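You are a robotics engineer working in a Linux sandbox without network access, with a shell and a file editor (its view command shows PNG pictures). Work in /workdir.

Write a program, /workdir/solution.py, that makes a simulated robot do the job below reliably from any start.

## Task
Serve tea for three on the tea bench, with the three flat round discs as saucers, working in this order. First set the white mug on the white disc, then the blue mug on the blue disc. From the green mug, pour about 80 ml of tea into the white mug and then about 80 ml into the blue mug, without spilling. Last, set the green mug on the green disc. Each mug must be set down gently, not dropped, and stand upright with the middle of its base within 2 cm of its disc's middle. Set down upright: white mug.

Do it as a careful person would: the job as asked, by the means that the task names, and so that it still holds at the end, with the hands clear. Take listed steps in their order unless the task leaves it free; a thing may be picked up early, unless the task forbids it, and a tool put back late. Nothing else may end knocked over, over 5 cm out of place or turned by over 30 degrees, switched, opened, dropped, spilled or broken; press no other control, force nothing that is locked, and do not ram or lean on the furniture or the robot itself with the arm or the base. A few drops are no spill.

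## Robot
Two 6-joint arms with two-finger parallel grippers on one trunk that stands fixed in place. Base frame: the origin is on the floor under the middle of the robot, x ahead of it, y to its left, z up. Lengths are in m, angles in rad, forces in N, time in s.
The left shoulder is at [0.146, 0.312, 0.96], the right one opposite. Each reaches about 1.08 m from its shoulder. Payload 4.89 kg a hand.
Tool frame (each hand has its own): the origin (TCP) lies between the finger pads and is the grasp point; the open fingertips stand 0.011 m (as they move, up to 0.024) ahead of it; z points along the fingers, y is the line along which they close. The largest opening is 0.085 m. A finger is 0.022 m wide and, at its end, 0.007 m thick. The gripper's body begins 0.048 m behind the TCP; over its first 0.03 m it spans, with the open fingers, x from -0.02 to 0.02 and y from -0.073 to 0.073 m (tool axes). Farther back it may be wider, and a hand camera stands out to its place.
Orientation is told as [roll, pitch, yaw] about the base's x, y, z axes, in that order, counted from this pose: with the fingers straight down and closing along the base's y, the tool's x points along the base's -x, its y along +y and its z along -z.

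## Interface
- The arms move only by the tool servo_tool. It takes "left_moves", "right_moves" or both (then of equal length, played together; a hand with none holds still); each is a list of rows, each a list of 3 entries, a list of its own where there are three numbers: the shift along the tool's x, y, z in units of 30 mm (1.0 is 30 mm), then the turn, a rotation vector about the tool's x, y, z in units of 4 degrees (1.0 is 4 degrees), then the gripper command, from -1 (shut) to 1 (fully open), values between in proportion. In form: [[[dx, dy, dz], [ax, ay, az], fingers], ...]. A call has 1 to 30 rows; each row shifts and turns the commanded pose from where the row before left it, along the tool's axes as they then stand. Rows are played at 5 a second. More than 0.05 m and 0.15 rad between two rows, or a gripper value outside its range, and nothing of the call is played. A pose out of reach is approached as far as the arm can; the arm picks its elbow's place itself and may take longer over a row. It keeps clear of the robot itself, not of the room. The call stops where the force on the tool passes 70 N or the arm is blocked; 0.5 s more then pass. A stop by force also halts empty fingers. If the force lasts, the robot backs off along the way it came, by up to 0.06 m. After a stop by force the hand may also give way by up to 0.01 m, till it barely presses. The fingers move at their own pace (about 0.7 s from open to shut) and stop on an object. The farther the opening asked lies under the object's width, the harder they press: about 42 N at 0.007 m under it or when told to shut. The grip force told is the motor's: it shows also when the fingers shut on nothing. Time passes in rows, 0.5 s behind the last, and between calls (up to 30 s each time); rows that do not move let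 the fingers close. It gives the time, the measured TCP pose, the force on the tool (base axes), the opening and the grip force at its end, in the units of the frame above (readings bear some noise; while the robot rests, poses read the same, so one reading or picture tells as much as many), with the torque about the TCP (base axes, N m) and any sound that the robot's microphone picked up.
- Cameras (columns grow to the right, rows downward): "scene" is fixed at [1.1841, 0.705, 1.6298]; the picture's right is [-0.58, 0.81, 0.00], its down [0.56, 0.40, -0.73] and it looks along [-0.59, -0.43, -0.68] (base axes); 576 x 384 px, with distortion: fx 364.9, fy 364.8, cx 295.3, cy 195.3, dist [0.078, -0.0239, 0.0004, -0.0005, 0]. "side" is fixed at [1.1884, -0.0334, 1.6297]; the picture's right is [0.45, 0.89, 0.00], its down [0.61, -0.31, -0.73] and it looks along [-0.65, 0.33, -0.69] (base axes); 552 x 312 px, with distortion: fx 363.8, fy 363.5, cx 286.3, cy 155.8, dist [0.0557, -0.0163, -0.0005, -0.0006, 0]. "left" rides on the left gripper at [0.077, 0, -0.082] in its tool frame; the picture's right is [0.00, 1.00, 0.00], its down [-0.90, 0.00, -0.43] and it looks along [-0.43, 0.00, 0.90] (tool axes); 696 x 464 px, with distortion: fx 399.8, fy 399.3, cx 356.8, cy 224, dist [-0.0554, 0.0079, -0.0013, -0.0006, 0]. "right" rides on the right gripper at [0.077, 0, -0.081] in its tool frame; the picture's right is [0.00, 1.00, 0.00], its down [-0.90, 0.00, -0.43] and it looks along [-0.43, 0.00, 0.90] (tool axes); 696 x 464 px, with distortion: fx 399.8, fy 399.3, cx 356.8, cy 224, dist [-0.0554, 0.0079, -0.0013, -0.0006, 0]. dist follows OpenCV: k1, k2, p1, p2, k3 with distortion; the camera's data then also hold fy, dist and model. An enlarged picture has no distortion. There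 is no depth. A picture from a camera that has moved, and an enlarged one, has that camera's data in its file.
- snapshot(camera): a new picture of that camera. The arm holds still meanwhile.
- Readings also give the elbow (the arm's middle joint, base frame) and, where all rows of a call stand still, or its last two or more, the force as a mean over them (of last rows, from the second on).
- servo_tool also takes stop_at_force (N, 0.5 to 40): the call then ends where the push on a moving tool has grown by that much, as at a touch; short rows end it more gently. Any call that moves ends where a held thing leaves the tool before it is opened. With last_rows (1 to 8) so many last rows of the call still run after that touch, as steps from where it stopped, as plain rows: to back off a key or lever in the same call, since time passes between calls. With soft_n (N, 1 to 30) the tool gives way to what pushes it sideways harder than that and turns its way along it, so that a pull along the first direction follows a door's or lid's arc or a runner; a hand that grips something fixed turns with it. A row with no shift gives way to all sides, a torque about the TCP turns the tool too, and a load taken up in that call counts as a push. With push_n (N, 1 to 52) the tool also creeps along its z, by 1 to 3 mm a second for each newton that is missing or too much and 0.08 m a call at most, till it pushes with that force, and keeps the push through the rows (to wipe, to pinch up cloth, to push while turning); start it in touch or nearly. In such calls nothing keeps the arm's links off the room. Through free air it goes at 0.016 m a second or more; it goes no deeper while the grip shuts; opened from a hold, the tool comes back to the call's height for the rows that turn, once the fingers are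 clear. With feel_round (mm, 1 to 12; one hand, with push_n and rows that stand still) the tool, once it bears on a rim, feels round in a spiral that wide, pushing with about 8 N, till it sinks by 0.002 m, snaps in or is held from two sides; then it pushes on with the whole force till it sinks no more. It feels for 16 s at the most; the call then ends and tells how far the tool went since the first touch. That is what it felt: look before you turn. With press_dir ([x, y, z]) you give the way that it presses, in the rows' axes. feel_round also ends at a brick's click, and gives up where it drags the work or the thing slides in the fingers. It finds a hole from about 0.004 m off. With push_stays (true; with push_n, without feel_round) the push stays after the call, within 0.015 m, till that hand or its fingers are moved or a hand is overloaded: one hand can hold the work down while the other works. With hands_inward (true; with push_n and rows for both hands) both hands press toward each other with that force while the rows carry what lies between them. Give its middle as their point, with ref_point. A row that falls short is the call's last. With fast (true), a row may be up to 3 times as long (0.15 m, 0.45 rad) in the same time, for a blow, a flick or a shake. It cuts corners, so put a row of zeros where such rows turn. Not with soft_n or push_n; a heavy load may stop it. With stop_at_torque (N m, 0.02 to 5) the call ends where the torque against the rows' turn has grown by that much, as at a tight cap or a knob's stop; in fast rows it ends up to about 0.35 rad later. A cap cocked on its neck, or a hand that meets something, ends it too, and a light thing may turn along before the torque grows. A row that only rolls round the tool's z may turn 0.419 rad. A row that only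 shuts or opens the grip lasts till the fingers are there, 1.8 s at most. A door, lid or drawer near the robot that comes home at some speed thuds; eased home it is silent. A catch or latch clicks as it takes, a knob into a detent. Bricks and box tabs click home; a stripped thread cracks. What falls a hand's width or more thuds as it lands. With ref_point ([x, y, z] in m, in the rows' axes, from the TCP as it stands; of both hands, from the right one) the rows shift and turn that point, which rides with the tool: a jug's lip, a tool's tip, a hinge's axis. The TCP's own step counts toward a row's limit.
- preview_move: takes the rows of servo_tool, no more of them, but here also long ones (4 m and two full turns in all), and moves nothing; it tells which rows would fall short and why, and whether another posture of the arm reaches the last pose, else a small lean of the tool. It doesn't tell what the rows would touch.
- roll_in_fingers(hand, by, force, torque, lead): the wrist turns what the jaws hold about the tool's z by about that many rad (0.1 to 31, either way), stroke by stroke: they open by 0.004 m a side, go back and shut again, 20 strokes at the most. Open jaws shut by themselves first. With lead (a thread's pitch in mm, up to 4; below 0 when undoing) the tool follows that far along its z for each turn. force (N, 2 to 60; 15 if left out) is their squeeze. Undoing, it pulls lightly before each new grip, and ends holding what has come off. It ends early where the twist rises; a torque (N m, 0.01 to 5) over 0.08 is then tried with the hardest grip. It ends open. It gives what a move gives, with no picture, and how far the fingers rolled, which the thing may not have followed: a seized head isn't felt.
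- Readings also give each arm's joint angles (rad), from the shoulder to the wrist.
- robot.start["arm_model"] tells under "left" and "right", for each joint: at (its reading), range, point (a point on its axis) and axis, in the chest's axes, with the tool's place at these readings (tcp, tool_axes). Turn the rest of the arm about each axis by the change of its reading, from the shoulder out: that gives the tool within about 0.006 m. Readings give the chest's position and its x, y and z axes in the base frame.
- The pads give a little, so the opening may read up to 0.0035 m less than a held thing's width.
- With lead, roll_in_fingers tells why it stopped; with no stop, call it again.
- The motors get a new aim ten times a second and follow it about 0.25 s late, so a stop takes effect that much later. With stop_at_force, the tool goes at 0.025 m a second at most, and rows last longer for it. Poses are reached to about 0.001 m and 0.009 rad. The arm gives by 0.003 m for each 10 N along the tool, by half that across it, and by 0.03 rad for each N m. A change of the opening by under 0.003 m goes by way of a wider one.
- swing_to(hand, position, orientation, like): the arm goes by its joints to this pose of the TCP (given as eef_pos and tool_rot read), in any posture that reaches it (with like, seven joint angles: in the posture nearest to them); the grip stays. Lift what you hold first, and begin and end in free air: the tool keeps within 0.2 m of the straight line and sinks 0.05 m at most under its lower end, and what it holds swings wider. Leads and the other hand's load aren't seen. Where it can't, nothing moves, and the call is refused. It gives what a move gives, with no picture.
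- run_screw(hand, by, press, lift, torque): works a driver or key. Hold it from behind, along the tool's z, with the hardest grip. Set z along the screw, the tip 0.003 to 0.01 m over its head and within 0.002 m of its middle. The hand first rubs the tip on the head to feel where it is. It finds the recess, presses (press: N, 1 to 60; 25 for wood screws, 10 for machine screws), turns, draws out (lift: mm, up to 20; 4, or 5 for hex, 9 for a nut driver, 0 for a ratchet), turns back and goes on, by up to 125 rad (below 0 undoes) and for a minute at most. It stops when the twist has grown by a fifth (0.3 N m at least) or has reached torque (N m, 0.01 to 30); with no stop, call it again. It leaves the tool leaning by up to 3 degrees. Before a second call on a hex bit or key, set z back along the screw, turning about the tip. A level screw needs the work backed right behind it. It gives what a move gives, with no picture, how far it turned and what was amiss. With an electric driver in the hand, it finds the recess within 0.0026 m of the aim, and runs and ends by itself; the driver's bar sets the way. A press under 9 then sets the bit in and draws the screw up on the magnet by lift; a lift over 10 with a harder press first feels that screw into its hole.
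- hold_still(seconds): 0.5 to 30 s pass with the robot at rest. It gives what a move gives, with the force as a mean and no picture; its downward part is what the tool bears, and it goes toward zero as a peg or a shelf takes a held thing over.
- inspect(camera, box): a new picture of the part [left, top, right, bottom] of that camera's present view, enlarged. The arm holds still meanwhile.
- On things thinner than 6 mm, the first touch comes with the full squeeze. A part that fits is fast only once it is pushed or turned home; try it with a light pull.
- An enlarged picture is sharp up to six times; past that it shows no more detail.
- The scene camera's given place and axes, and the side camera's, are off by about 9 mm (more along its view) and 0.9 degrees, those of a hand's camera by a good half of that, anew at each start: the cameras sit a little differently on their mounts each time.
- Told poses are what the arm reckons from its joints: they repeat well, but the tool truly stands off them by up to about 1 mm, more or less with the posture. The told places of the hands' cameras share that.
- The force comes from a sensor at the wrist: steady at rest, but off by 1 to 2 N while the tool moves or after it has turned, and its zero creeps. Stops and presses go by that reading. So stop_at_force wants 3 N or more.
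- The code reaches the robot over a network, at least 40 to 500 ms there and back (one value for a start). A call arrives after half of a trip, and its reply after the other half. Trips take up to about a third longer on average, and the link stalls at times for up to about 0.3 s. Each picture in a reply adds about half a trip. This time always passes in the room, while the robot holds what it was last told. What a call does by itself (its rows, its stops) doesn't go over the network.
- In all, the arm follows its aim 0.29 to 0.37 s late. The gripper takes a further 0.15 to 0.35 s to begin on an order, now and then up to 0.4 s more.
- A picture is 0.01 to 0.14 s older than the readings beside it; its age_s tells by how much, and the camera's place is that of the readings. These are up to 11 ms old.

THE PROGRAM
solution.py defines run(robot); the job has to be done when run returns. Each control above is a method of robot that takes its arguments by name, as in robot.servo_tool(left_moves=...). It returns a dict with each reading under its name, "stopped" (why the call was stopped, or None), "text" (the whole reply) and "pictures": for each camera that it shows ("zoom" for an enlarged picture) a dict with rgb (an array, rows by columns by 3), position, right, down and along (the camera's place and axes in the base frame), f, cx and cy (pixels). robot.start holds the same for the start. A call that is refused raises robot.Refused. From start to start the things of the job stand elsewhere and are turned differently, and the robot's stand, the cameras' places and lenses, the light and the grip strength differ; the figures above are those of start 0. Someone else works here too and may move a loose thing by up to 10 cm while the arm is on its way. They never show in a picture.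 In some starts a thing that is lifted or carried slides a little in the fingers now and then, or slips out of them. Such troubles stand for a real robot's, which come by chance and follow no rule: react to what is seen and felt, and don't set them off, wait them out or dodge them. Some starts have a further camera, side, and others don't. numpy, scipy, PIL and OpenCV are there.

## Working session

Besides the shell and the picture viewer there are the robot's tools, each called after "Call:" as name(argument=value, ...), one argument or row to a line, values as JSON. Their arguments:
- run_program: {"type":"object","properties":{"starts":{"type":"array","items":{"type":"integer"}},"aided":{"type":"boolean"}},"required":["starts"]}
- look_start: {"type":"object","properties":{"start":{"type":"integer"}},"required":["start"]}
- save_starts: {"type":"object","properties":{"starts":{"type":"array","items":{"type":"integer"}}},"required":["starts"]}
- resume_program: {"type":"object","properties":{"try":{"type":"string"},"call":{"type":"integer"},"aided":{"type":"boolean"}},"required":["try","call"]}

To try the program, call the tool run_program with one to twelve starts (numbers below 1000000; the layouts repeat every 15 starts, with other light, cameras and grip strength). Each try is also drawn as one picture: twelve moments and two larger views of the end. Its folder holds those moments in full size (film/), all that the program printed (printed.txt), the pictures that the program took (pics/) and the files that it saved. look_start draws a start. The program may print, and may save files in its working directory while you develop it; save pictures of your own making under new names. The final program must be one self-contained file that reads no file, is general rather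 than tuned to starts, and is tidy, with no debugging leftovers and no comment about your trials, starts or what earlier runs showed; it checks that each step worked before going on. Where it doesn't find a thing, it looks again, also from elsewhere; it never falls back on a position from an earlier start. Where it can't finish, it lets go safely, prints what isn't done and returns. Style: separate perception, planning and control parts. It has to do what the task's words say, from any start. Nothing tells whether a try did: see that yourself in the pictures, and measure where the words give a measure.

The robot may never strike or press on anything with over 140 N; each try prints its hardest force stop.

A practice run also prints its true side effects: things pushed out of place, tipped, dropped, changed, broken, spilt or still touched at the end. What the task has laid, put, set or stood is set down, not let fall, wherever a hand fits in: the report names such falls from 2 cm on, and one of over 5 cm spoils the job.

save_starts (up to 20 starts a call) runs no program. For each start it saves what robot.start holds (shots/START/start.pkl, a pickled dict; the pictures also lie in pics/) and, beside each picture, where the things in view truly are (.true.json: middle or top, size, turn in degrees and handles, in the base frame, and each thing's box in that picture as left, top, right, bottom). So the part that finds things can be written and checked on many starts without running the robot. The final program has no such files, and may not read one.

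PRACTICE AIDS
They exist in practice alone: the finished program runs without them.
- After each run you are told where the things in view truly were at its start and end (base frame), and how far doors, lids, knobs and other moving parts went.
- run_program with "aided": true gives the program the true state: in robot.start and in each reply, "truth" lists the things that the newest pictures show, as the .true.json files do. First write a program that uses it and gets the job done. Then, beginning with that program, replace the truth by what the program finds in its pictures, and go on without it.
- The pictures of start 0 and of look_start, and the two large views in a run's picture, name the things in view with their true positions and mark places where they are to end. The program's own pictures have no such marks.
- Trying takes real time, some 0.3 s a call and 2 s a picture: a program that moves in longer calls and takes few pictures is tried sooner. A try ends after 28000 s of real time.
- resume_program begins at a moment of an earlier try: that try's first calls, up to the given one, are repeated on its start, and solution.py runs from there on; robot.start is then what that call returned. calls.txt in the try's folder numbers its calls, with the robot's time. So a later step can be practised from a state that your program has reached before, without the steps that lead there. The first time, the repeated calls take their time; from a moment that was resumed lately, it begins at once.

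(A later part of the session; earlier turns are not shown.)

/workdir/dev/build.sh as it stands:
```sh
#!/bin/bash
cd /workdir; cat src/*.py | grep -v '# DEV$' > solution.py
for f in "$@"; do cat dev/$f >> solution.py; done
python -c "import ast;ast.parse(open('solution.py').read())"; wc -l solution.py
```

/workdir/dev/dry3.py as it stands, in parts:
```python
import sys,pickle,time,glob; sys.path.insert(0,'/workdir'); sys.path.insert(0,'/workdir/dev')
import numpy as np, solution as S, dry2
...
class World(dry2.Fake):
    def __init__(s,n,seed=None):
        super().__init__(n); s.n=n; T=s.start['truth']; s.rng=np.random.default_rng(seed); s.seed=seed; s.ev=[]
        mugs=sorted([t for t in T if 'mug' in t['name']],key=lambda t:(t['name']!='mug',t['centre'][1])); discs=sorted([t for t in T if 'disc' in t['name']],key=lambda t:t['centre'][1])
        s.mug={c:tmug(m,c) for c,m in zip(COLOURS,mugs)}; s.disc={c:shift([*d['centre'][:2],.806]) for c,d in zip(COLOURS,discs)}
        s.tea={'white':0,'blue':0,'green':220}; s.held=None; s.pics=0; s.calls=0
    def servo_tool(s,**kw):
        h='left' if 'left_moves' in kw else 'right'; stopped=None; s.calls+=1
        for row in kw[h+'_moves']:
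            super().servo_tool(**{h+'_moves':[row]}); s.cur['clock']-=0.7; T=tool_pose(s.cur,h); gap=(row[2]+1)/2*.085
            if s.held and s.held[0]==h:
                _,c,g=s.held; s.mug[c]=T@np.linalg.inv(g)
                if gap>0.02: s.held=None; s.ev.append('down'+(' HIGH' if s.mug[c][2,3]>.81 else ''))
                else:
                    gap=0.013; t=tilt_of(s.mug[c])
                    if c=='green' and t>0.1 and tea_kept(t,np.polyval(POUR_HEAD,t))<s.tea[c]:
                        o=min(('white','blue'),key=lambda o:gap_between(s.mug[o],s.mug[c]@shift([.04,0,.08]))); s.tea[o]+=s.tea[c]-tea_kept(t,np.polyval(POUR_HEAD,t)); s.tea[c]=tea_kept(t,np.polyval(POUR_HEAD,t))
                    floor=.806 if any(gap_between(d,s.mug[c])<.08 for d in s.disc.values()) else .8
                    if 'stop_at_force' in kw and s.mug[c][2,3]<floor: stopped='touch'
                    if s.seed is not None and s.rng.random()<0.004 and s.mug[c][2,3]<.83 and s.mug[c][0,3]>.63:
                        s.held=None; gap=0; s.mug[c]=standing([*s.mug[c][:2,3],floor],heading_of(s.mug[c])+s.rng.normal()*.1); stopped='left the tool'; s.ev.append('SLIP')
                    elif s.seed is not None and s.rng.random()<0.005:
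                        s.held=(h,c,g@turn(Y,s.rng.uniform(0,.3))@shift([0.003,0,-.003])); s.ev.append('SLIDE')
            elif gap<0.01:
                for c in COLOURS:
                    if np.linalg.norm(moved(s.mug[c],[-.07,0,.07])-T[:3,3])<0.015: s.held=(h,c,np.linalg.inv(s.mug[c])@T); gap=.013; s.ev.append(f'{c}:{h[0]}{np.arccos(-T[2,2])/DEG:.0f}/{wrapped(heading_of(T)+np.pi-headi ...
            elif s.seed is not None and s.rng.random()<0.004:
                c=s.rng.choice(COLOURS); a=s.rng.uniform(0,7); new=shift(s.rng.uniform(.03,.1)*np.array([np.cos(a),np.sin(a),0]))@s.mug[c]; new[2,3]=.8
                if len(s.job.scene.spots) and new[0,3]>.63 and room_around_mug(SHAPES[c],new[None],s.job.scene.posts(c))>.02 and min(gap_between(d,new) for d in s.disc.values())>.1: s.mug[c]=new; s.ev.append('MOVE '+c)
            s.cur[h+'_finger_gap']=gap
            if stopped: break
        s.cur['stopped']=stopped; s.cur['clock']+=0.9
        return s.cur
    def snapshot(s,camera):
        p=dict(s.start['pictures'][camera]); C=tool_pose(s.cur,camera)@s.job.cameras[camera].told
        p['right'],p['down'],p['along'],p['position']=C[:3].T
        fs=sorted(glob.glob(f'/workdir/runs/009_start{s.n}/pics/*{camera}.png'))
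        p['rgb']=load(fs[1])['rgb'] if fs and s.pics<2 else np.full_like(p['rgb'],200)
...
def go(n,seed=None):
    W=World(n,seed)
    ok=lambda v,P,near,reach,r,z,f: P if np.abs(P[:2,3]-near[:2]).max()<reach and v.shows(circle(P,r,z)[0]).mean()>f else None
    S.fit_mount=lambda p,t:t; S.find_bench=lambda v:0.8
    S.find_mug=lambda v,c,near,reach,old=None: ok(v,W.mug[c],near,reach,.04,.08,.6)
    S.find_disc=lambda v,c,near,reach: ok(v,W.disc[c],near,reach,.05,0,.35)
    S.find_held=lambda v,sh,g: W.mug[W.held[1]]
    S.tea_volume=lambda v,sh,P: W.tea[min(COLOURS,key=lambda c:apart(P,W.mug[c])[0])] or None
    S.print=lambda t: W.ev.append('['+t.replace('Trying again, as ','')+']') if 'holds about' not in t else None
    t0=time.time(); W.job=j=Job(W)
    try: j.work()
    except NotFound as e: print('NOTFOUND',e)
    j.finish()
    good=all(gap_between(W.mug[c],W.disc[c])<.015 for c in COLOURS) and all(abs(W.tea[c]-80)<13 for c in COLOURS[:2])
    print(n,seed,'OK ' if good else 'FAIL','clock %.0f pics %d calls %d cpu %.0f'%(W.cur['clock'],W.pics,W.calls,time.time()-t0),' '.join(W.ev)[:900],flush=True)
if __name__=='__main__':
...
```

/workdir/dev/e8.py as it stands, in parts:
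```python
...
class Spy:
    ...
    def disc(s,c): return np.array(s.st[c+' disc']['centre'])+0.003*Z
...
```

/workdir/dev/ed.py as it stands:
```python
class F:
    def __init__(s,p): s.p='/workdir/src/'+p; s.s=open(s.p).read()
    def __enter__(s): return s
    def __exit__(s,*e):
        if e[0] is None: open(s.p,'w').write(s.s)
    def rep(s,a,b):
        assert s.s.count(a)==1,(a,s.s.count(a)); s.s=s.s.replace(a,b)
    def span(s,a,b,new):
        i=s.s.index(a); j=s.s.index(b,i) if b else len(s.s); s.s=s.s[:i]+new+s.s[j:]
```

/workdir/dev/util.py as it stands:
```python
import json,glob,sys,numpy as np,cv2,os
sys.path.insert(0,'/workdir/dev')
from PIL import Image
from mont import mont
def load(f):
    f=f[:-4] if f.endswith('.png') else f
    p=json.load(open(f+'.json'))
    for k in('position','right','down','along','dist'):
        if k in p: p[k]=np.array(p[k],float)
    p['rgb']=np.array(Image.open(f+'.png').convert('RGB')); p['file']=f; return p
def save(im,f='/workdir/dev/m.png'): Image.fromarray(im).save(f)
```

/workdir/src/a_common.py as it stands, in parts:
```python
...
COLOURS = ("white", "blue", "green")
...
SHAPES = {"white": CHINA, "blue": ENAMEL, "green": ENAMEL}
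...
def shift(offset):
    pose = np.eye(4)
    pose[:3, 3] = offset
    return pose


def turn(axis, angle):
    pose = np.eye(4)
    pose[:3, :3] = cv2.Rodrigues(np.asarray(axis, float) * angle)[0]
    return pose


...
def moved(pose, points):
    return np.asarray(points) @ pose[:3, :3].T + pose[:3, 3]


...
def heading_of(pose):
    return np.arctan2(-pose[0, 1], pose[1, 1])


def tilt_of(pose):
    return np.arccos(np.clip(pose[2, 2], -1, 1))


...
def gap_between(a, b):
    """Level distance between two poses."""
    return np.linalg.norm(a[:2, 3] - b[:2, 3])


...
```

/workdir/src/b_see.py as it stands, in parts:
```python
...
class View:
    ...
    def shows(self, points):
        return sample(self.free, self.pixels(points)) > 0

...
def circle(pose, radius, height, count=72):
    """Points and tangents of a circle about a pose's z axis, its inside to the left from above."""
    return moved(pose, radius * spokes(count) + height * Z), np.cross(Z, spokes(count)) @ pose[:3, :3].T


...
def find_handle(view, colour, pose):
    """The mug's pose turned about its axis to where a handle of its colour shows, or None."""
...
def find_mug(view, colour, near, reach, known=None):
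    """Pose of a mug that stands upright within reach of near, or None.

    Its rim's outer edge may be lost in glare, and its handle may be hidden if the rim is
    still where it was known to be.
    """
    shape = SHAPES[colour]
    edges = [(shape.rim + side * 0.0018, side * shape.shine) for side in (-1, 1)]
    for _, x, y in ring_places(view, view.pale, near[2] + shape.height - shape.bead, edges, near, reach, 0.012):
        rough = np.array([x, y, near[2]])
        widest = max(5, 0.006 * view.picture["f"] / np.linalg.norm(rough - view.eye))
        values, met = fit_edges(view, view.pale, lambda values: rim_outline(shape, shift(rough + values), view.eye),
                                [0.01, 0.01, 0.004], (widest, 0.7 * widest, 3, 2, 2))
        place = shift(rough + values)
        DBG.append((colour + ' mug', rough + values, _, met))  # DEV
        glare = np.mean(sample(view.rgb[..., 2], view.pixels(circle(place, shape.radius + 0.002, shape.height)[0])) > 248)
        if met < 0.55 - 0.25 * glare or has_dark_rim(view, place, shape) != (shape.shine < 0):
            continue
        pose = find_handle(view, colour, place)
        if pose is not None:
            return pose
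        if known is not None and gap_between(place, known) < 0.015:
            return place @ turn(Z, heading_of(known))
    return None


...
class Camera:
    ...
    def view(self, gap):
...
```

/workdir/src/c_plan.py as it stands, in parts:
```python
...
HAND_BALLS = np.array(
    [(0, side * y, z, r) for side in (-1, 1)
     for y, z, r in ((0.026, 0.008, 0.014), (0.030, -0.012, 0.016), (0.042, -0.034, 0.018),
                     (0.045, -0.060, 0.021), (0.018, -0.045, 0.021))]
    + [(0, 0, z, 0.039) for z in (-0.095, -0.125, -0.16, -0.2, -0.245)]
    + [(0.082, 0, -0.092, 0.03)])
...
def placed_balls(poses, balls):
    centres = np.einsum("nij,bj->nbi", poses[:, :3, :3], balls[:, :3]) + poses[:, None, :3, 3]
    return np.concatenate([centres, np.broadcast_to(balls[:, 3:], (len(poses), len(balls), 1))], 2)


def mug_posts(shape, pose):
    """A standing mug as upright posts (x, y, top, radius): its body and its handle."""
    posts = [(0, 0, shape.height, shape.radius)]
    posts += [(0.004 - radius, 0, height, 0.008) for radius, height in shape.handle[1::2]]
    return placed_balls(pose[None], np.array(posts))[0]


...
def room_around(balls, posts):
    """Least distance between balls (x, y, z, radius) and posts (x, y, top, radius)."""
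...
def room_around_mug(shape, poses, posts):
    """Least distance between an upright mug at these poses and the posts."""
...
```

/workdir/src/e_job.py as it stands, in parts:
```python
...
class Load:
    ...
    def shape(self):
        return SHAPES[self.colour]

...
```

View /workdir/pics/m.png

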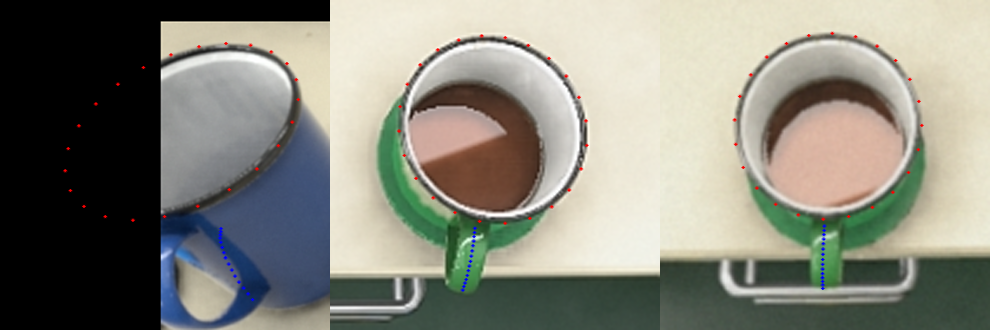

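```bash
cd /workdir/dev && python - <<'E'
from ed import F
with F('b_see.py') as f:
    f.span('''        pose = find_handle(view, colour, place)
''','''            return place @ turn(Z, heading_of(known))''','''        familiar = known is not None and gap_between(place, known) < 0.015
        cut_off = view.shows(circle(place, shape.rim, shape.height)[0]).mean() < 0.9
        pose = None if familiar and cut_off else find_handle(view, colour, place)
        if pose is not None:
            return pose
        if familiar:
''')
s=open('dry3.py').read()
a=s.index("            elif s.seed is not None and s.rng.random()<0.004:\n                c="); b=s.index("            s.cur[h+'_finger_gap']=gap")
s=s[:a]+'''            elif s.seed is not None:
                for c in COLOURS:
                    near=np.linalg.norm(s.mug[c][:3,3]-T[:3,3])<0.15 and c not in s.shoved
                    if not (near or s.rng.random()<s.anytime): continue
                    s.shoved.add(c)
                    for _ in range(20):
                        a=s.rng.uniform(0,7); new=shift(s.rng.uniform(.05,.1)*np.array([np.cos(a),np.sin(a),0]))@s.mug[c]@turn(Z,s.rng.uniform(-.3,.3)); new[2,3]=.8
                        P=np.concatenate([s.job.scene.clutter]+[mug_posts(SHAPES[o],s.mug[o]) for o in COLOURS if o!=c])
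                        if len(s.job.scene.spots) and new[0,3]>.64 and room_around_mug(SHAPES[c],new[None],P)>s.clear and min(gap_between(d,new) for d in s.disc.values())>.092: s.mug[c]=new; s.ev.append('MOVE '+c+str((new[:2,3]*100).round().astype(int))); break
'''+s[b:]
s=s.replace("s.seed=seed; s.ev=[]","s.seed=seed; s.ev=[]; s.shoved=set(); s.anytime=float(os.environ.get('ANY',0)); s.clear=float(os.environ.get('CLEAR',.008))").replace("import sys,","import os,sys,")
s=s.replace("    print(n,seed,'OK '","    if not good or seed is None or os.environ.get('V') or 'HIGH' in ' '.join(W.ev) or 'HIT' in ' '.join(W.ev): print(n,seed,'OK '")
s=s.replace("            s.cur[h+'_finger_gap']=gap\n","""            s.cur[h+'_finger_gap']=gap
            for c in COLOURS:
                P=mug_posts(SHAPES[c],s.mug[c])
                if s.held and s.held[1]==c: continue
                hit=np.linalg.norm(moved(s.mug[c],[-.07,0,.07])-T[:3,3])>0.03 and room_around(placed_balls(T[None],HAND_BALLS),P)<-0.002
                if s.held and s.held[0]==h and tilt_of(s.mug[s.held[1]])<.3: hit|=room_around_mug(SHAPES[s.held[1]],s.mug[s.held[1]][None],P)<0
                if hit and s.ev[-1:]!=['HIT '+c]: s.ev.append('HIT '+c)
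""")
open('dry3.py','w').write(s)
E
./build.sh; (python dry3.py $(for n in $(seq 0 14); do for k in 1 2 3; do echo $n:$((n*100+k)); done; done) > /tmp/r1.txt 2>&1 &) ; time python dry3.py $(for n in $(seq 0 14); do for k in 4 5 6; do echo $n:$((n*100+k)); done; done) > /tmp/r2.txt 2>&1; sleep 20; cat /tmp/r1.txt /tmp/r2.txt | grep -c BAD;  cat /tmp/r1.txt /tmp/r2.txt | grep -v BAD | cut -c1-620
```

```text
1312 solution.py
0
0 1 OK  clock 163 pics 34 calls 66 cpu 1 MOVE white[78 18] HIT white [the fingers missed the white mug's handle.] white:r50/0 SLIP [the right arm stopped: left the tool.] white:r42/-0 SLIP [the right arm stopped: left the tool.] MOVE blue[80 50] [the blue mug has moved.] MOVE green[66 68] blue:l26/0 down [things stand otherwise than it seemed.] green:l50/0 down
NOTFOUND the green mug
0 2 FAIL clock 221 pics 45 calls 82 cpu 2 MOVE white[89 16] [the white mug is not seen where it was.] white:r50/0 down MOVE blue[92 54] [the blue mug is not seen where it was.] blue:l50/-0 down MOVE green[76 64] [the green mug is not seen where it was.] green:l50/-0 SLIDE HIT white SLIDE SLIDE [the green mug has slid in the fingers.] HIT blue down [the green mug is not seen where it was.] [Not done: pour into the blue mug.] [Not done: set the green mug on its disc.]
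0 3 OK  clock 176 pics 37 calls 73 cpu 2 MOVE white[77 10] HIT white [the fingers missed the white mug's handle.] white:r50/-0 SLIP [the right arm stopped: left the tool.] white:r42/-0 SLIDE down MOVE blue[80 47] [the blue mug has moved.] blue:l50/-0 SLIDE down MOVE green[75 63] [the green mug is not seen where it was.] green:l50/-0 SLIDE SLIDE down
1 101 OK  clock 169 pics 32 calls 63 cpu 2 MOVE white[78 19] HIT white [the fingers missed the white mug's handle.] white:l50/0 down MOVE blue[85 35] [the blue mug has moved.] blue:l50/0 down MOVE green[84 56] [the green mug has moved.] green:l50/-3 down
1 102 FAIL clock 683 pics 136 calls 217 cpu 5 MOVE white[80 15] HIT white [the fingers missed the white mug's handle.] white:l50/-0 down MOVE blue[85 35] [the blue mug has moved.] blue:l50/3 SLIDE down MOVE green[85 59] [the green mug has moved.] green:l50/-3 SLIP [the left arm stopped: left the tool.] green:l42/0 SLIDE SLIDE SLIDE [the green mug has slid in the fingers.] down green:l50/3 SLIDE SLIDE SLIDE SLIDE [the green mug has slid in the fingers.] SLIP green:l34/-0 SLIDE SLIDE SLIDE down [Not done: pour into the blue mug.] [Not done: set the green mug on its disc.]
2 203 FAIL clock 184 pics 32 calls 66 cpu 2 MOVE white[93  2] [the fingers missed the white mug's handle.] white:l50/0 down MOVE blue[96 41] [the blue mug is not seen where it was.] MOVE green[85 56] blue:l50/3 down [things stand otherwise than it seemed.] green:l50/-0 SLIDE down
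3 301 FAIL clock 598 pics 123 calls 288 cpu 3 MOVE white[100 -10] HIT white [the fingers missed the white mug's handle.] white:r50/0 down MOVE blue[78 11] [the blue mug has moved.] [the fingers missed the blue mug's handle.] [the fingers missed the blue mug's handle.] [the fingers missed the blue mug's handle.] [the fingers missed the blue mug's handle.] [the fingers missed the blue mug's handle.] [the fingers missed the blue mug's handle.] [the fingers missed the blue mug's handle.] [the fingers missed the blue mug's handle.] [the fingers missed the blue mug's handle.] [the fingers missed the blue mug's handle.]
3 302 OK  clock 180 pics 33 calls 66 cpu 2 MOVE white[103 -14] HIT white [the fingers missed the white mug's handle.] white:r50/3 down MOVE blue[87 25] [the blue mug has moved.] blue:l50/0 down MOVE green[74 63] [the green mug is not seen where it was.] green:l50/0 SLIDE SLIDE down
3 303 OK  clock 171 pics 32 calls 64 cpu 2 MOVE white[ 99 -12] HIT white [the fingers missed the white mug's handle.] white:r50/-3 SLIDE down MOVE blue[82 22] [the blue mug has moved.] blue:l50/0 down MOVE green[66 67] [the green mug has moved.] green:l50/-0 down
5 501 OK  clock 184 pics 32 calls 67 cpu 2 MOVE white[79 17] HIT white [the fingers missed the white mug's handle.] white:r50/0 down MOVE blue[89 32] [the blue mug has moved.] blue:l50/0 down MOVE green[90 47] [the green mug has moved.] green:l50/0 down
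5 502 OK  clock 212 pics 37 calls 79 cpu 2 MOVE white[81 23] HIT white [the fingers missed the white mug's handle.] white:l50/-0 down MOVE blue[102  36] [the blue mug has moved.] blue:l50/6 down MOVE green[91 44] [the green mug has moved.] green:l50/3 SLIDE [the green mug has slid in the fingers.] SLIDE down green:l42/-0 SLIDE down
5 503 OK  clock 193 pics 37 calls 76 cpu 2 MOVE white[77 17] HIT white [the fingers missed the white mug's handle.] white:l50/-0 down MOVE blue[101  38] [the blue mug has moved.] MOVE green[104  53] blue:l50/-3 down [things stand otherwise than it seemed.] green:l50/-0 SLIDE [the green mug has slid in the fingers.] down green:l42/0 SLIDE down
6 601 FAIL clock 202 pics 40 calls 81 cpu 2 MOVE white[101 -20] [the fingers missed the white mug's handle.] white:r50/0 down MOVE blue[81 11] [the blue mug is not seen where it was.] blue:r50/0 down MOVE green[90 45] [the green mug is not seen where it was.] green:l50/0 SLIDE SLIDE down green:l31/0 down
7 701 OK  clock 177 pics 36 calls 71 cpu 2 MOVE white[65 23] HIT white [the fingers missed the white mug's handle.] white:r50/-0 down MOVE blue[91 53] [the blue mug has moved.] blue:l50/-0 SLIP [the left arm stopped: left the tool.] blue:l42/0 SLIDE down MOVE green[87 79] [the green mug has moved.] green:l50/0 down
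7 703 FAIL clock 663 pics 136 calls 217 cpu 6 MOVE white[68 25] HIT white [the fingers missed the white mug's handle.] white:r50/-0 down MOVE blue[84 52] [the blue mug has moved.] blue:l50/0 down MOVE green[93 69] [the green mug is not seen where it was.] green:l50/-0 SLIDE [the green mug has slid in the fingers.] down green:l42/-0 SLIDE SLIDE SLIDE [the green mug has slid in the fingers.] SLIP [the left arm stopped: left the tool.] green:l58/3 SLIDE [the blue mug is not seen where it was.] down green:l34/0 SLIDE SLIDE SLIDE SLIDE SLIDE [the green mug has slid in the fingers.] down green:l50/-0 SLIDE down [Not do
9 901 OK  clock 170 pics 32 calls 67 cpu 2 MOVE white[92  0] HIT white [the fingers missed the white mug's handle.] white:r50/0 down MOVE blue[76 28] [the blue mug has moved.] blue:l50/-0 down MOVE green[65 69] [the green mug has moved.] green:l50/-0 SLIDE down
9 903 OK  clock 171 pics 33 calls 65 cpu 2 MOVE white[93 -4] HIT white [the fingers missed the white mug's handle.] white:l50/0 down MOVE blue[91 34] [the blue mug is not seen where it was.] blue:l50/-9 down MOVE green[64 51] [the green mug has moved.] green:l50/0 SLIDE down
10 1003 FAIL clock 336 pics 63 calls 124 cpu 4 MOVE white[ 89 -14] [the fingers missed the white mug's handle.] white:l50/0 down MOVE blue[90 26] [the blue mug is not seen where it was.] blue:l50/0 SLIP [the left arm stopped: left the tool.] blue:l42/6 SLIP [the left arm stopped: left the tool.] blue:l58/3 down MOVE green[84 37] [the green mug has moved.] green:l50/0 SLIP [the left arm stopped: left the tool.] green:l42/-0 SLIDE SLIDE SLIDE [the green mug has slid in the fingers.] down green:l58/-6 SLIDE SLIDE down
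12 1203 OK  clock 200 pics 34 calls 71 cpu 2 MOVE white[ 80 -12] HIT white [the fingers missed the white mug's handle.] white:l50/0 down MOVE blue[86 28] [the blue mug has moved.] blue:l50/-0 down MOVE green[81 46] [the green mug has moved.] green:l50/-6 SLIDE SLIDE down
14 1403 FAIL clock 593 pics 127 calls 289 cpu 8 MOVE white[100  -2] [the white mug is not seen where it was.] white:r50/-0 down MOVE blue[86 22] [the blue mug is not seen where it was.] blue:l50/0 down MOVE green[84 44] [the green mug has moved.] [the fingers missed the green mug's handle.] [the fingers missed the green mug's handle.] [the fingers missed the green mug's handle.] [the fingers missed the green mug's handle.] [the fingers missed the green mug's handle.] [the fingers missed the green mug's handle.] [the fingers missed the green mug's handle.] [the fingers missed the green mug's handle.] [the fingers 
0 4 OK  clock 167 pics 34 calls 68 cpu 2 MOVE white[76 16] HIT white [the fingers missed the white mug's handle.] white:r50/0 SLIP [the right arm stopped: left the tool.] white:r42/-0 SLIDE down MOVE blue[87 55] [the blue mug has moved.] MOVE green[74 65] blue:l50/0 down [things stand otherwise than it seemed.] green:l50/0 SLIDE SLIDE down
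0 5 OK  clock 176 pics 36 calls 72 cpu 1 MOVE white[75  9] HIT white [the fingers missed the white mug's handle.] white:r50/-0 down MOVE blue[78 53] [the blue mug has moved.] MOVE green[74 67] [the fingers missed the blue mug's handle.] [the fingers missed the blue mug's handle.] blue:l58/-0 down green:l50/0 down
1 106 OK  clock 168 pics 32 calls 62 cpu 2 MOVE white[76 17] HIT white [the fingers missed the white mug's handle.] white:r50/-0 down MOVE blue[98 39] [the blue mug is not seen where it was.] MOVE green[90 55] blue:l50/6 SLIP [things stand otherwise than it seemed.] green:l50/-6 down
3 305 OK  clock 185 pics 33 calls 68 cpu 2 MOVE white[ 99 -13] HIT white [the fingers missed the white mug's handle.] white:l50/0 down MOVE blue[78 13] [the blue mug has moved.] blue:r50/-6 down MOVE green[71 62] [the green mug is not seen where it was.] green:l50/0 SLIDE SLIDE down
4 405 OK  clock 190 pics 34 calls 68 cpu 3 MOVE white[ 74 -16] HIT white [the fingers missed the white mug's handle.] white:l50/-0 down MOVE blue[111  48] [the blue mug is not seen where it was.] blue:l50/9 down MOVE green[100  69] [the green mug is not seen where it was.] green:l50/0 down
4 406 OK  clock 170 pics 32 calls 63 cpu 3 MOVE white[ 76 -15] HIT white [the fingers missed the white mug's handle.] white:l50/0 down MOVE blue[98 55] [the blue mug has moved.] blue:l50/0 SLIDE down MOVE green[85 67] [the green mug has moved.] green:l50/0 SLIDE down
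5 505 OK  clock 217 pics 39 calls 83 cpu 2 MOVE white[76 15] HIT white [the white mug is not seen where it was.] white:r50/-0 SLIDE down white:l32/-0 down MOVE blue[106  32] [the blue mug is not seen where it was.] blue:l50/-9 down MOVE green[86 46] [the green mug has moved.] green:l50/-0 down
6 605 OK  clock 189 pics 33 calls 68 cpu 2 MOVE white[ 96 -10] HIT white [the fingers missed the white mug's handle.] white:l50/0 down MOVE blue[79 16] [the blue mug is not seen where it was.] blue:r50/0 down MOVE green[79 57] [the green mug has moved.] green:l50/0 down
8 804 FAIL clock 182 pics 33 calls 67 cpu 2 MOVE white[80 22] HIT white [the fingers missed the white mug's handle.] white:r50/-0 down MOVE blue[96 51] [the blue mug has moved.] blue:l50/0 down MOVE green[87 65] [the green mug is not seen where it was.] green:l50/-0 SLIDE down
8 805 OK  clock 199 pics 37 calls 75 cpu 2 MOVE white[78 20] HIT white [the fingers missed the white mug's handle.] white:l50/-0 down MOVE blue[103  44] [the blue mug is not seen where it was.] blue:l50/-6 SLIP [the left arm stopped: left the tool.] blue:r42/0 down MOVE green[71 68] [the green mug has moved.] green:l50/0 down
8 806 OK  clock 183 pics 32 calls 67 cpu 2 MOVE white[78 13] HIT white [the fingers missed the white mug's handle.] white:r50/0 down MOVE blue[94 35] [the blue mug has moved.] blue:l50/-0 down MOVE green[77 60] [the green mug has moved.] green:l50/0 SLIDE SLIP
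9 905 FAIL clock 317 pics 62 calls 109 cpu 3 MOVE white[104  -5] [the fingers missed the white mug's handle.] white:r50/-3 down MOVE blue[75 24] [the blue mug has moved.] blue:l50/0 SLIDE down MOVE green[71 65] [the green mug is not seen where it was.] green:l50/0 SLIDE SLIDE [the green mug has slid in the fingers.] down green:l42/-0 SLIDE SLIDE SLIDE down
10 1004 OK  clock 185 pics 33 calls 68 cpu 2 MOVE white[94  0] HIT white [the fingers missed the white mug's handle.] white:l50/0 SLIDE down MOVE blue[78 32] [the blue mug has moved.] blue:l50/-3 down MOVE green[93 39] [the green mug is not seen where it was.] green:l50/-6 down
10 1005 OK  clock 205 pics 35 calls 76 cpu 2 MOVE white[86 -3] HIT white [the fingers missed the white mug's handle.] white:l50/0 down MOVE blue[76 34] [the blue mug has moved.] blue:l50/-0 down MOVE green[91 35] [the green mug has moved.] green:l50/-6 SLIP [the left arm stopped: left the tool.] green:l42/0 SLIDE down
11 1105 FAIL clock 595 pics 123 calls 291 cpu 4 MOVE white[79 -5] HIT white [the fingers missed the white mug's handle.] white:l50/-0 down MOVE blue[80 22] [the blue mug has moved.] [the fingers missed the blue mug's handle.] [the fingers missed the blue mug's handle.] [the fingers missed the blue mug's handle.] [the fingers missed the blue mug's handle.] [the fingers missed the blue mug's handle.] [the fingers missed the blue mug's handle.] [the fingers missed the blue mug's handle.] [the fingers missed the blue mug's handle.] [the fingers missed the blue mug's handle.] [the fingers missed the blue mug's handle.
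12 1204 FAIL clock 242 pics 42 calls 86 cpu 2 MOVE white[ 97 -16] [the white mug is not seen where it was.] white:r50/-0 down MOVE blue[91 28] [the blue mug is not seen where it was.] blue:l50/-0 SLIDE down MOVE green[91 36] [the green mug has moved.] green:l50/-9 SLIDE [the green mug has slid in the fingers.] down green:l42/-0 SLIDE SLIDE SLIDE down
13 1306 OK  clock 188 pics 32 calls 68 cpu 2 MOVE white[90  1] HIT white [the fingers missed the white mug's handle.] white:r50/-0 down MOVE blue[76 25] [the blue mug has moved.] blue:r50/-0 down MOVE green[82 75] [the green mug has moved.] green:l50/-0 SLIDE SLIDE down
14 1404 OK  clock 165 pics 33 calls 63 cpu 2 MOVE white[86 -2] HIT white [the fingers missed the white mug's handle.] white:r50/0 down MOVE blue[81 17] [the blue mug has moved.] blue:r50/-0 down MOVE green[95 46] [the green mug is not seen where it was.] green:l50/0 down
real	1m31.636s
user	1m28.945s
sys	0m1.573s
```

```bash
cd /workdir; cat src/e_job.py
```

```text
# ---------------------------------------------------------------------------
# The job
# ---------------------------------------------------------------------------

SERVING = 80.0          # millilitres
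SHORT_SERVING = 68.0    # less than this is topped up
AJAR = 0.047            # opening of the fingers round a handle
HEADROOM = 0.33         # empty hands travel this high over the bench
MAX_STEPS = 40

# Where the cameras look from, as (hand, x, y, height over the shoulder): wide views, then
# close ones that the bench fills, in which pale things are not overexposed.
VANTAGES = ([("left" if y > 0.2 else "right", 0.55, y, 0.37) for y in (0.56, 0.0, 0.3, 0.14, -0.2, 0.75)]
            + [("left" if y > 0.2 else "right", 0.6, y, 0.2) for y in (0.0, 0.14, -0.14, 0.28, -0.28, 0.42, 0.56, 0.7)])
PARKING = {"left": (0.5, 0.62, 0.26), "right": (0.5, -0.5, 0.26)}


class NotFound(Exception):
    """Something was not seen from anywhere."""


@dataclass
class Load:
    """A mug in a hand."""
    colour: str
    arm: Arm
    pinch: np.ndarray       # the tool's pose in the mug's frame as it was meant to be
    grip: np.ndarray        # and as it was last seen

    @property
    def shape(self):
        return SHAPES[self.colour]

    @property
    def pose(self):
        return self.arm.pose @ np.linalg.inv(self.grip)


class Job:
    def __init__(self, robot):
        self.arms = {hand: Arm(robot, hand) for hand in HANDS}
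        self.cameras = {hand: Camera(robot, hand) for hand in HANDS}
        self.shoulder = self.arms["left"].model.base[2]
        self.scene = Scene()
        self.load = None
        self.attempts = dict.fromkeys(COLOURS, 0)
        self.served = {"white": 0.0, "blue": 0.0}
        self.tea_left = 3 * SERVING     # in the green mug, until its level is seen
        self.tea_before = {}            # what it held before each mug was served

    # Order of work

    def undone(self):
        """The steps that are still to do, in their order, as (words, action, colour)."""
        def placing(colour):
            done = self.scene.seated(colour) and not self.holds(colour)
            return [] if done else [(f"set the {colour} mug on its disc", self.place, colour)]

        pours = [(f"pour into the {colour} mug", self.serve, colour)
                 for colour, amount in self.served.items() if amount < SHORT_SERVING]
        return placing("white") + placing("blue") + pours + placing("green")

    def work(self):
        """Do the first open step again and again, until a last look finds nothing amiss."""
        troubled = False
        for _ in range(MAX_STEPS):
            try:
                if troubled:
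                    self.free_hand()
                    troubled = False
                if self.scene.missing():
                    self.search(self.scene.missing())
                for _, action, colour in self.undone()[:1]:
                    action(colour)
                if not self.undone():
                    self.search([(colour, "mug") for colour in COLOURS])
                    if not self.undone():
                        return
            except Trouble as trouble:
                print(f"Trying again, as {trouble}.")
                troubled = True

    def finish(self):
        for step in (self.free_hand, self.let_down, self.raise_hands):
            try:
                step()
            except Trouble as trouble:
                print(f"While letting go, {trouble}.")
        for words, _, _ in self.undone():
            print(f"Not done: {words}.")
        for colour, amount in self.served.items():
            print(f"The {colour} mug holds about {amount:.0f} ml.")

    # Looking

    @property
    def clear_height(self):
        return self.shoulder + 0.2 if self.scene.bench is None else self.scene.bench + HEADROOM

    def look(self, arm):
        """Take a picture with this arm's camera; returns the view and the things seen in it."""
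        view, load = self.cameras[arm.hand].view(arm.gap), self.load
        if load:
            pose = find_held(view, load.shape, load.grip) if arm.holding else None
            if pose is None:
                raise Trouble(f"the {load.colour} mug is not seen in the hand")
            load.grip = np.linalg.inv(pose) @ view.tool
            self.scene.tea[load.colour] = tea_volume(view, load.shape, pose)
            view.cover_mug(load.shape, pose)
        seen = self.scene.update(view, load and load.colour)
        self.tea_left = self.scene.tea.get("green") or self.tea_left
        return view, seen

    def search(self, things):
        """Look from one place after another until all these things have been seen."""
        things, views = set(things), []
        for hand, x, y, height in VANTAGES:
            arm = self.arms[hand]
            self.make_way(arm, y, 0.4)
            arm.travel(plan_view(arm.model, (x, y, self.shoulder + height), self.cameras[hand].told), self.clear_height)
            view, seen = self.look(arm)
            views.append(view)
            things -= seen
            charted = len(self.scene.spots) > 0
            if not things and (charted or len(views) > 1):
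                if not charted:
                    self.scene.chart(views)
                return
        for thing in things:
            self.scene.forget(thing)
        raise NotFound(", ".join("the " + " ".join(thing) for thing in sorted(things)))

    def confirm(self, arm, colour, leeway):
        """Look at a mug; it must be seen, and within leeway of where it was thought to be."""
        thing = (colour, "mug")
        before = self.scene.poses[thing]
        if thing not in self.look(arm)[1]:
            self.scene.forget(thing)
            raise Trouble(f"the {colour} mug is not seen where it was")
        distance, angle = apart(before, self.scene.poses[thing])
        return distance < leeway and angle < 10 * DEG

    def make_way(self, arm, y, margin):
        """Park the other hand unless it is raised and this far to its own side of y."""
        other = self.arms["left" if arm.hand == "right" else "right"]
        x, parked_y, height = PARKING[other.hand]
        place = other.pose[:3, 3]
        in_the_way = (place[1] - y) * np.sign(parked_y) < margin and abs(place[1] - parked_y) > 0.1
        if in_the_way or place[2] < self.clear_height - 0.02:
            goal = plan_view(other.model, (x, parked_y, self.shoulder + height), np.eye(4))
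            other.travel(goal, self.clear_height)

    def raise_hands(self):
        for arm in self.arms.values():
            if arm.pose[2, 3] < self.clear_height - 0.02 and not arm.holding:
                arm.follow([shift((self.clear_height - arm.pose[2, 3]) * Z) @ arm.pose])

    # Handling mugs

    def holds(self, colour):
        return self.load is not None and self.load.colour == colour

    def choose_grip(self, colour):
        """A grip that serves for all that is to be done with a mug, or else for the next pour."""
        scene, mug = self.scene, self.scene.poses[colour, "mug"]
        models = {hand: arm.model for hand, arm in self.arms.items()}
        pours = self.pours() if colour == "green" else []
        attempt = self.attempts[colour]
        self.attempts[colour] += 1
        shape, posts = SHAPES[colour], scene.posts(colour)
        choice = plan_grip(models, shape, mug, scene.saucer(colour), pours, posts, attempt)
        if choice is None and pours:
            choice = plan_grip(models, shape, mug, mug[:3, 3], pours[:1], posts, attempt)
        if choice is None:
            scene.forget((colour, "mug"))
            raise Trouble(f"no hand can get at the {colour} mug's handle")
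        return choice

    def take(self, colour):
        """Pinch a mug's handle and lift it, looking at it twice on the way."""
        if self.holds(colour):
            return
        self.free_hand()
        scene, thing = self.scene, (colour, "mug")
        hand, lean, swing = self.choose_grip(colour)
        arm, grip = self.arms[hand], pinch(SHAPES[colour], lean)
        steps = len(self.undone())

        def tool():
            return scene.poses[thing] @ turn(Z, swing) @ grip

        self.make_way(arm, 0.0, 0.45)
        arm.travel(overlook(tool()), self.clear_height)
        if not self.confirm(arm, colour, 0.025) or len(self.undone()) != steps:
            raise Trouble("things stand otherwise than it seemed")
        arm.opening = AJAR
        arm.follow([backed_off(tool())], STEADY)
        if not self.confirm(arm, colour, 0.008):
            raise Trouble(f"the {colour} mug has moved")
        if arm.feel_to(tool(), 0.005, 6) > 0.004:
            arm.follow([backed_off(tool())], STEADY)
            raise Trouble(f"the fingers met something before the {colour} mug's handle")
        arm.open_to(0)
        self.load = Load(colour, arm, grip, grip)
        if abs(arm.gap - HANDLE_WIDTH) > 0.005:
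            self.release()
            raise Trouble(f"the fingers missed the {colour} mug's handle")
        arm.follow([shift(CARRY_LIFT * Z) @ tool()], GENTLE)
        self.look(arm)

    def carry(self, goal):
        load = self.load
        start = standing(load.pose[:3, 3], heading_of(load.pose))
        start[2, 3] = max(start[2, 3], self.scene.bench + CARRY_LIFT)
        route = plan_carry(load.arm.model, load.shape, load.grip, start, goal, self.scene.posts(load.colour))
        if route is None:
            raise Trouble(f"there is no free way for the {load.colour} mug")
        load.arm.follow(route @ load.grip, STEADY)

    def bring_over(self, place):
        """Carry the load to just above a place and look again; returns the pose it hovers at."""
        load = self.load
        cost, heading = plan_set_down(load.arm.model, load.pose, load.grip, place, self.scene.posts(load.colour))
        if np.isinf(cost):
            raise Trouble(f"there is no room to set the {load.colour} mug down")
        hover = standing(np.r_[place[:2], self.scene.bench + CARRY_LIFT], heading)
        self.carry(hover)
        self.look(load.arm)
        return hover

    def set_down(self, hover, height):
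        """Right the load, lower it until it is felt to stand at about this height, and let go."""
        load = self.load
        load.arm.follow([hover @ load.grip], GENTLE)
        below = shift((self.scene.bench - 0.005 - hover[2, 3]) * Z) @ hover
        for _ in range(3):
            load.arm.feel_to(below @ load.grip, 0.0025, 4)
            if load.pose[2, 3] < height + 0.003 or not load.arm.holding:
                break
        self.release()

    def release(self):
        load, self.load = self.load, None
        thing = (load.colour, "mug")
        self.scene.poses[thing] = standing(load.pose[:3, 3], heading_of(load.pose))
        load.arm.open_to(AJAR)
        load.arm.follow([backed_off(load.arm.pose)], STEADY)
        self.confirm(load.arm, load.colour, np.inf)

    def free_hand(self):
        """Stand a held mug on the nearest free spot; just draw back from one that has slipped."""
        load = self.load
        if load and load.arm.holding:
            spot = plan_spot(load.arm.model, load.shape, load.pose, load.grip,
                             self.scene.free_spots(), self.scene.posts(load.colour))
            try:
                if spot is not None:
                    self.set_down(self.bring_over(spot), spot[2])
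            finally:
                self.let_down()
        elif load:
            self.release()

    def let_down(self):
        """The last resort: stand a held mug on whatever is under it."""
        if self.load and self.load.arm.holding:
            self.set_down(standing(self.load.pose[:3, 3], heading_of(self.load.pose)), self.scene.bench + DISC_HEIGHT)

    def place(self, colour):
        self.take(colour)
        saucer = self.scene.saucer(colour)
        hover = self.bring_over(saucer)
        if np.linalg.norm(self.scene.saucer(colour) - saucer) < 0.006:
            self.set_down(hover, saucer[2])

    # Pouring

    def pours(self):
        """The pours that are still to do, as (the target's shape, its mouth, the deepest tilt)."""
        tea, pours = self.tea_left, []
        for colour, amount in self.served.items():
            if amount < SHORT_SERVING:
                tea -= SERVING - amount
                pours.append((SHAPES[colour], self.scene.mouth(colour), tilt_keeping(tea, True) + DEG))
        return pours

    def gauge(self, colour):
        """Reckon a serving as the middle one of its level, the green mug's loss and what was meant."""
        loss = self.tea_before.setdefault(colour, self.tea_left) - self.tea_left
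        self.served[colour] = np.median([self.scene.tea[colour] or 0.0, loss, self.served[colour]])
        return self.served[colour]

    def serve(self, colour):
        """Pour what a mug lacks, looking into both mugs before and after."""
        self.take("green")
        self.check_hold()
        load, scene = self.load, self.scene
        cost, heading, side = plan_pour(load.arm.model, load.pose, load.grip, *self.pours()[0], scene.posts("green"))
        if np.isinf(cost):
            raise Trouble(f"there is no room to pour into the {colour} mug")
        self.carry(beside(standing(scene.mouth(colour), heading), side))
        if not self.confirm(load.arm, colour, 0.015) or not scene.seated(colour):
            return
        self.check_hold()
        if self.gauge(colour) >= SHORT_SERVING:
            return
        site, wanted = standing(scene.mouth(colour), heading), SERVING - self.served[colour]
        self.pour(site, SHAPES[colour], plan_tilts(self.tea_left, wanted))
        self.served[colour] += wanted
        self.tea_left -= wanted
        load.arm.rest(1.0)      # the last drops fall into the mug
        load.arm.follow([beside(site, side) @ load.grip], STEADY)
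        self.confirm(load.arm, colour, np.inf)
        self.gauge(colour)

    def pour(self, site, target, rows):
        """Tilt to the brink, see that the mug still sits in the fingers, and pour in one go."""
        load = self.load
        load.arm.follow([pouring(site, target, *row) @ load.grip for row in np.linspace((0, 0), rows[0], 6)], STEADY)
        try:
            self.look(load.arm)
            self.check_hold()
            poses = [pouring(site, target, *row) @ load.grip for row in rows]
            load.arm.go([*between([load.arm.pose, poses[0]], [0, 1], (0.15, 0.4, 0.7, 0.9)), *poses])
        except Trouble:
            if load.arm.holding:
                load.arm.follow([shift(0.02 * Z) @ pouring(site, target, 0) @ load.grip], STEADY)
            raise

    def check_hold(self):
        """A mug that has slid far is gripped anew; more is put up with if it keeps on sliding."""
        load = self.load
        distance, angle = apart(load.pinch, load.grip)
        if max(distance / 0.008, angle / (14 * DEG)) > max(1, self.attempts[load.colour] / 2):
            raise Trouble(f"the {load.colour} mug has slid in the fingers")


def run(robot):
    job = Job(robot)
    try:
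        job.work()
    except NotFound as things:
        print(f"Not found from any side: {things}.")
    finally:
        job.finish()
```

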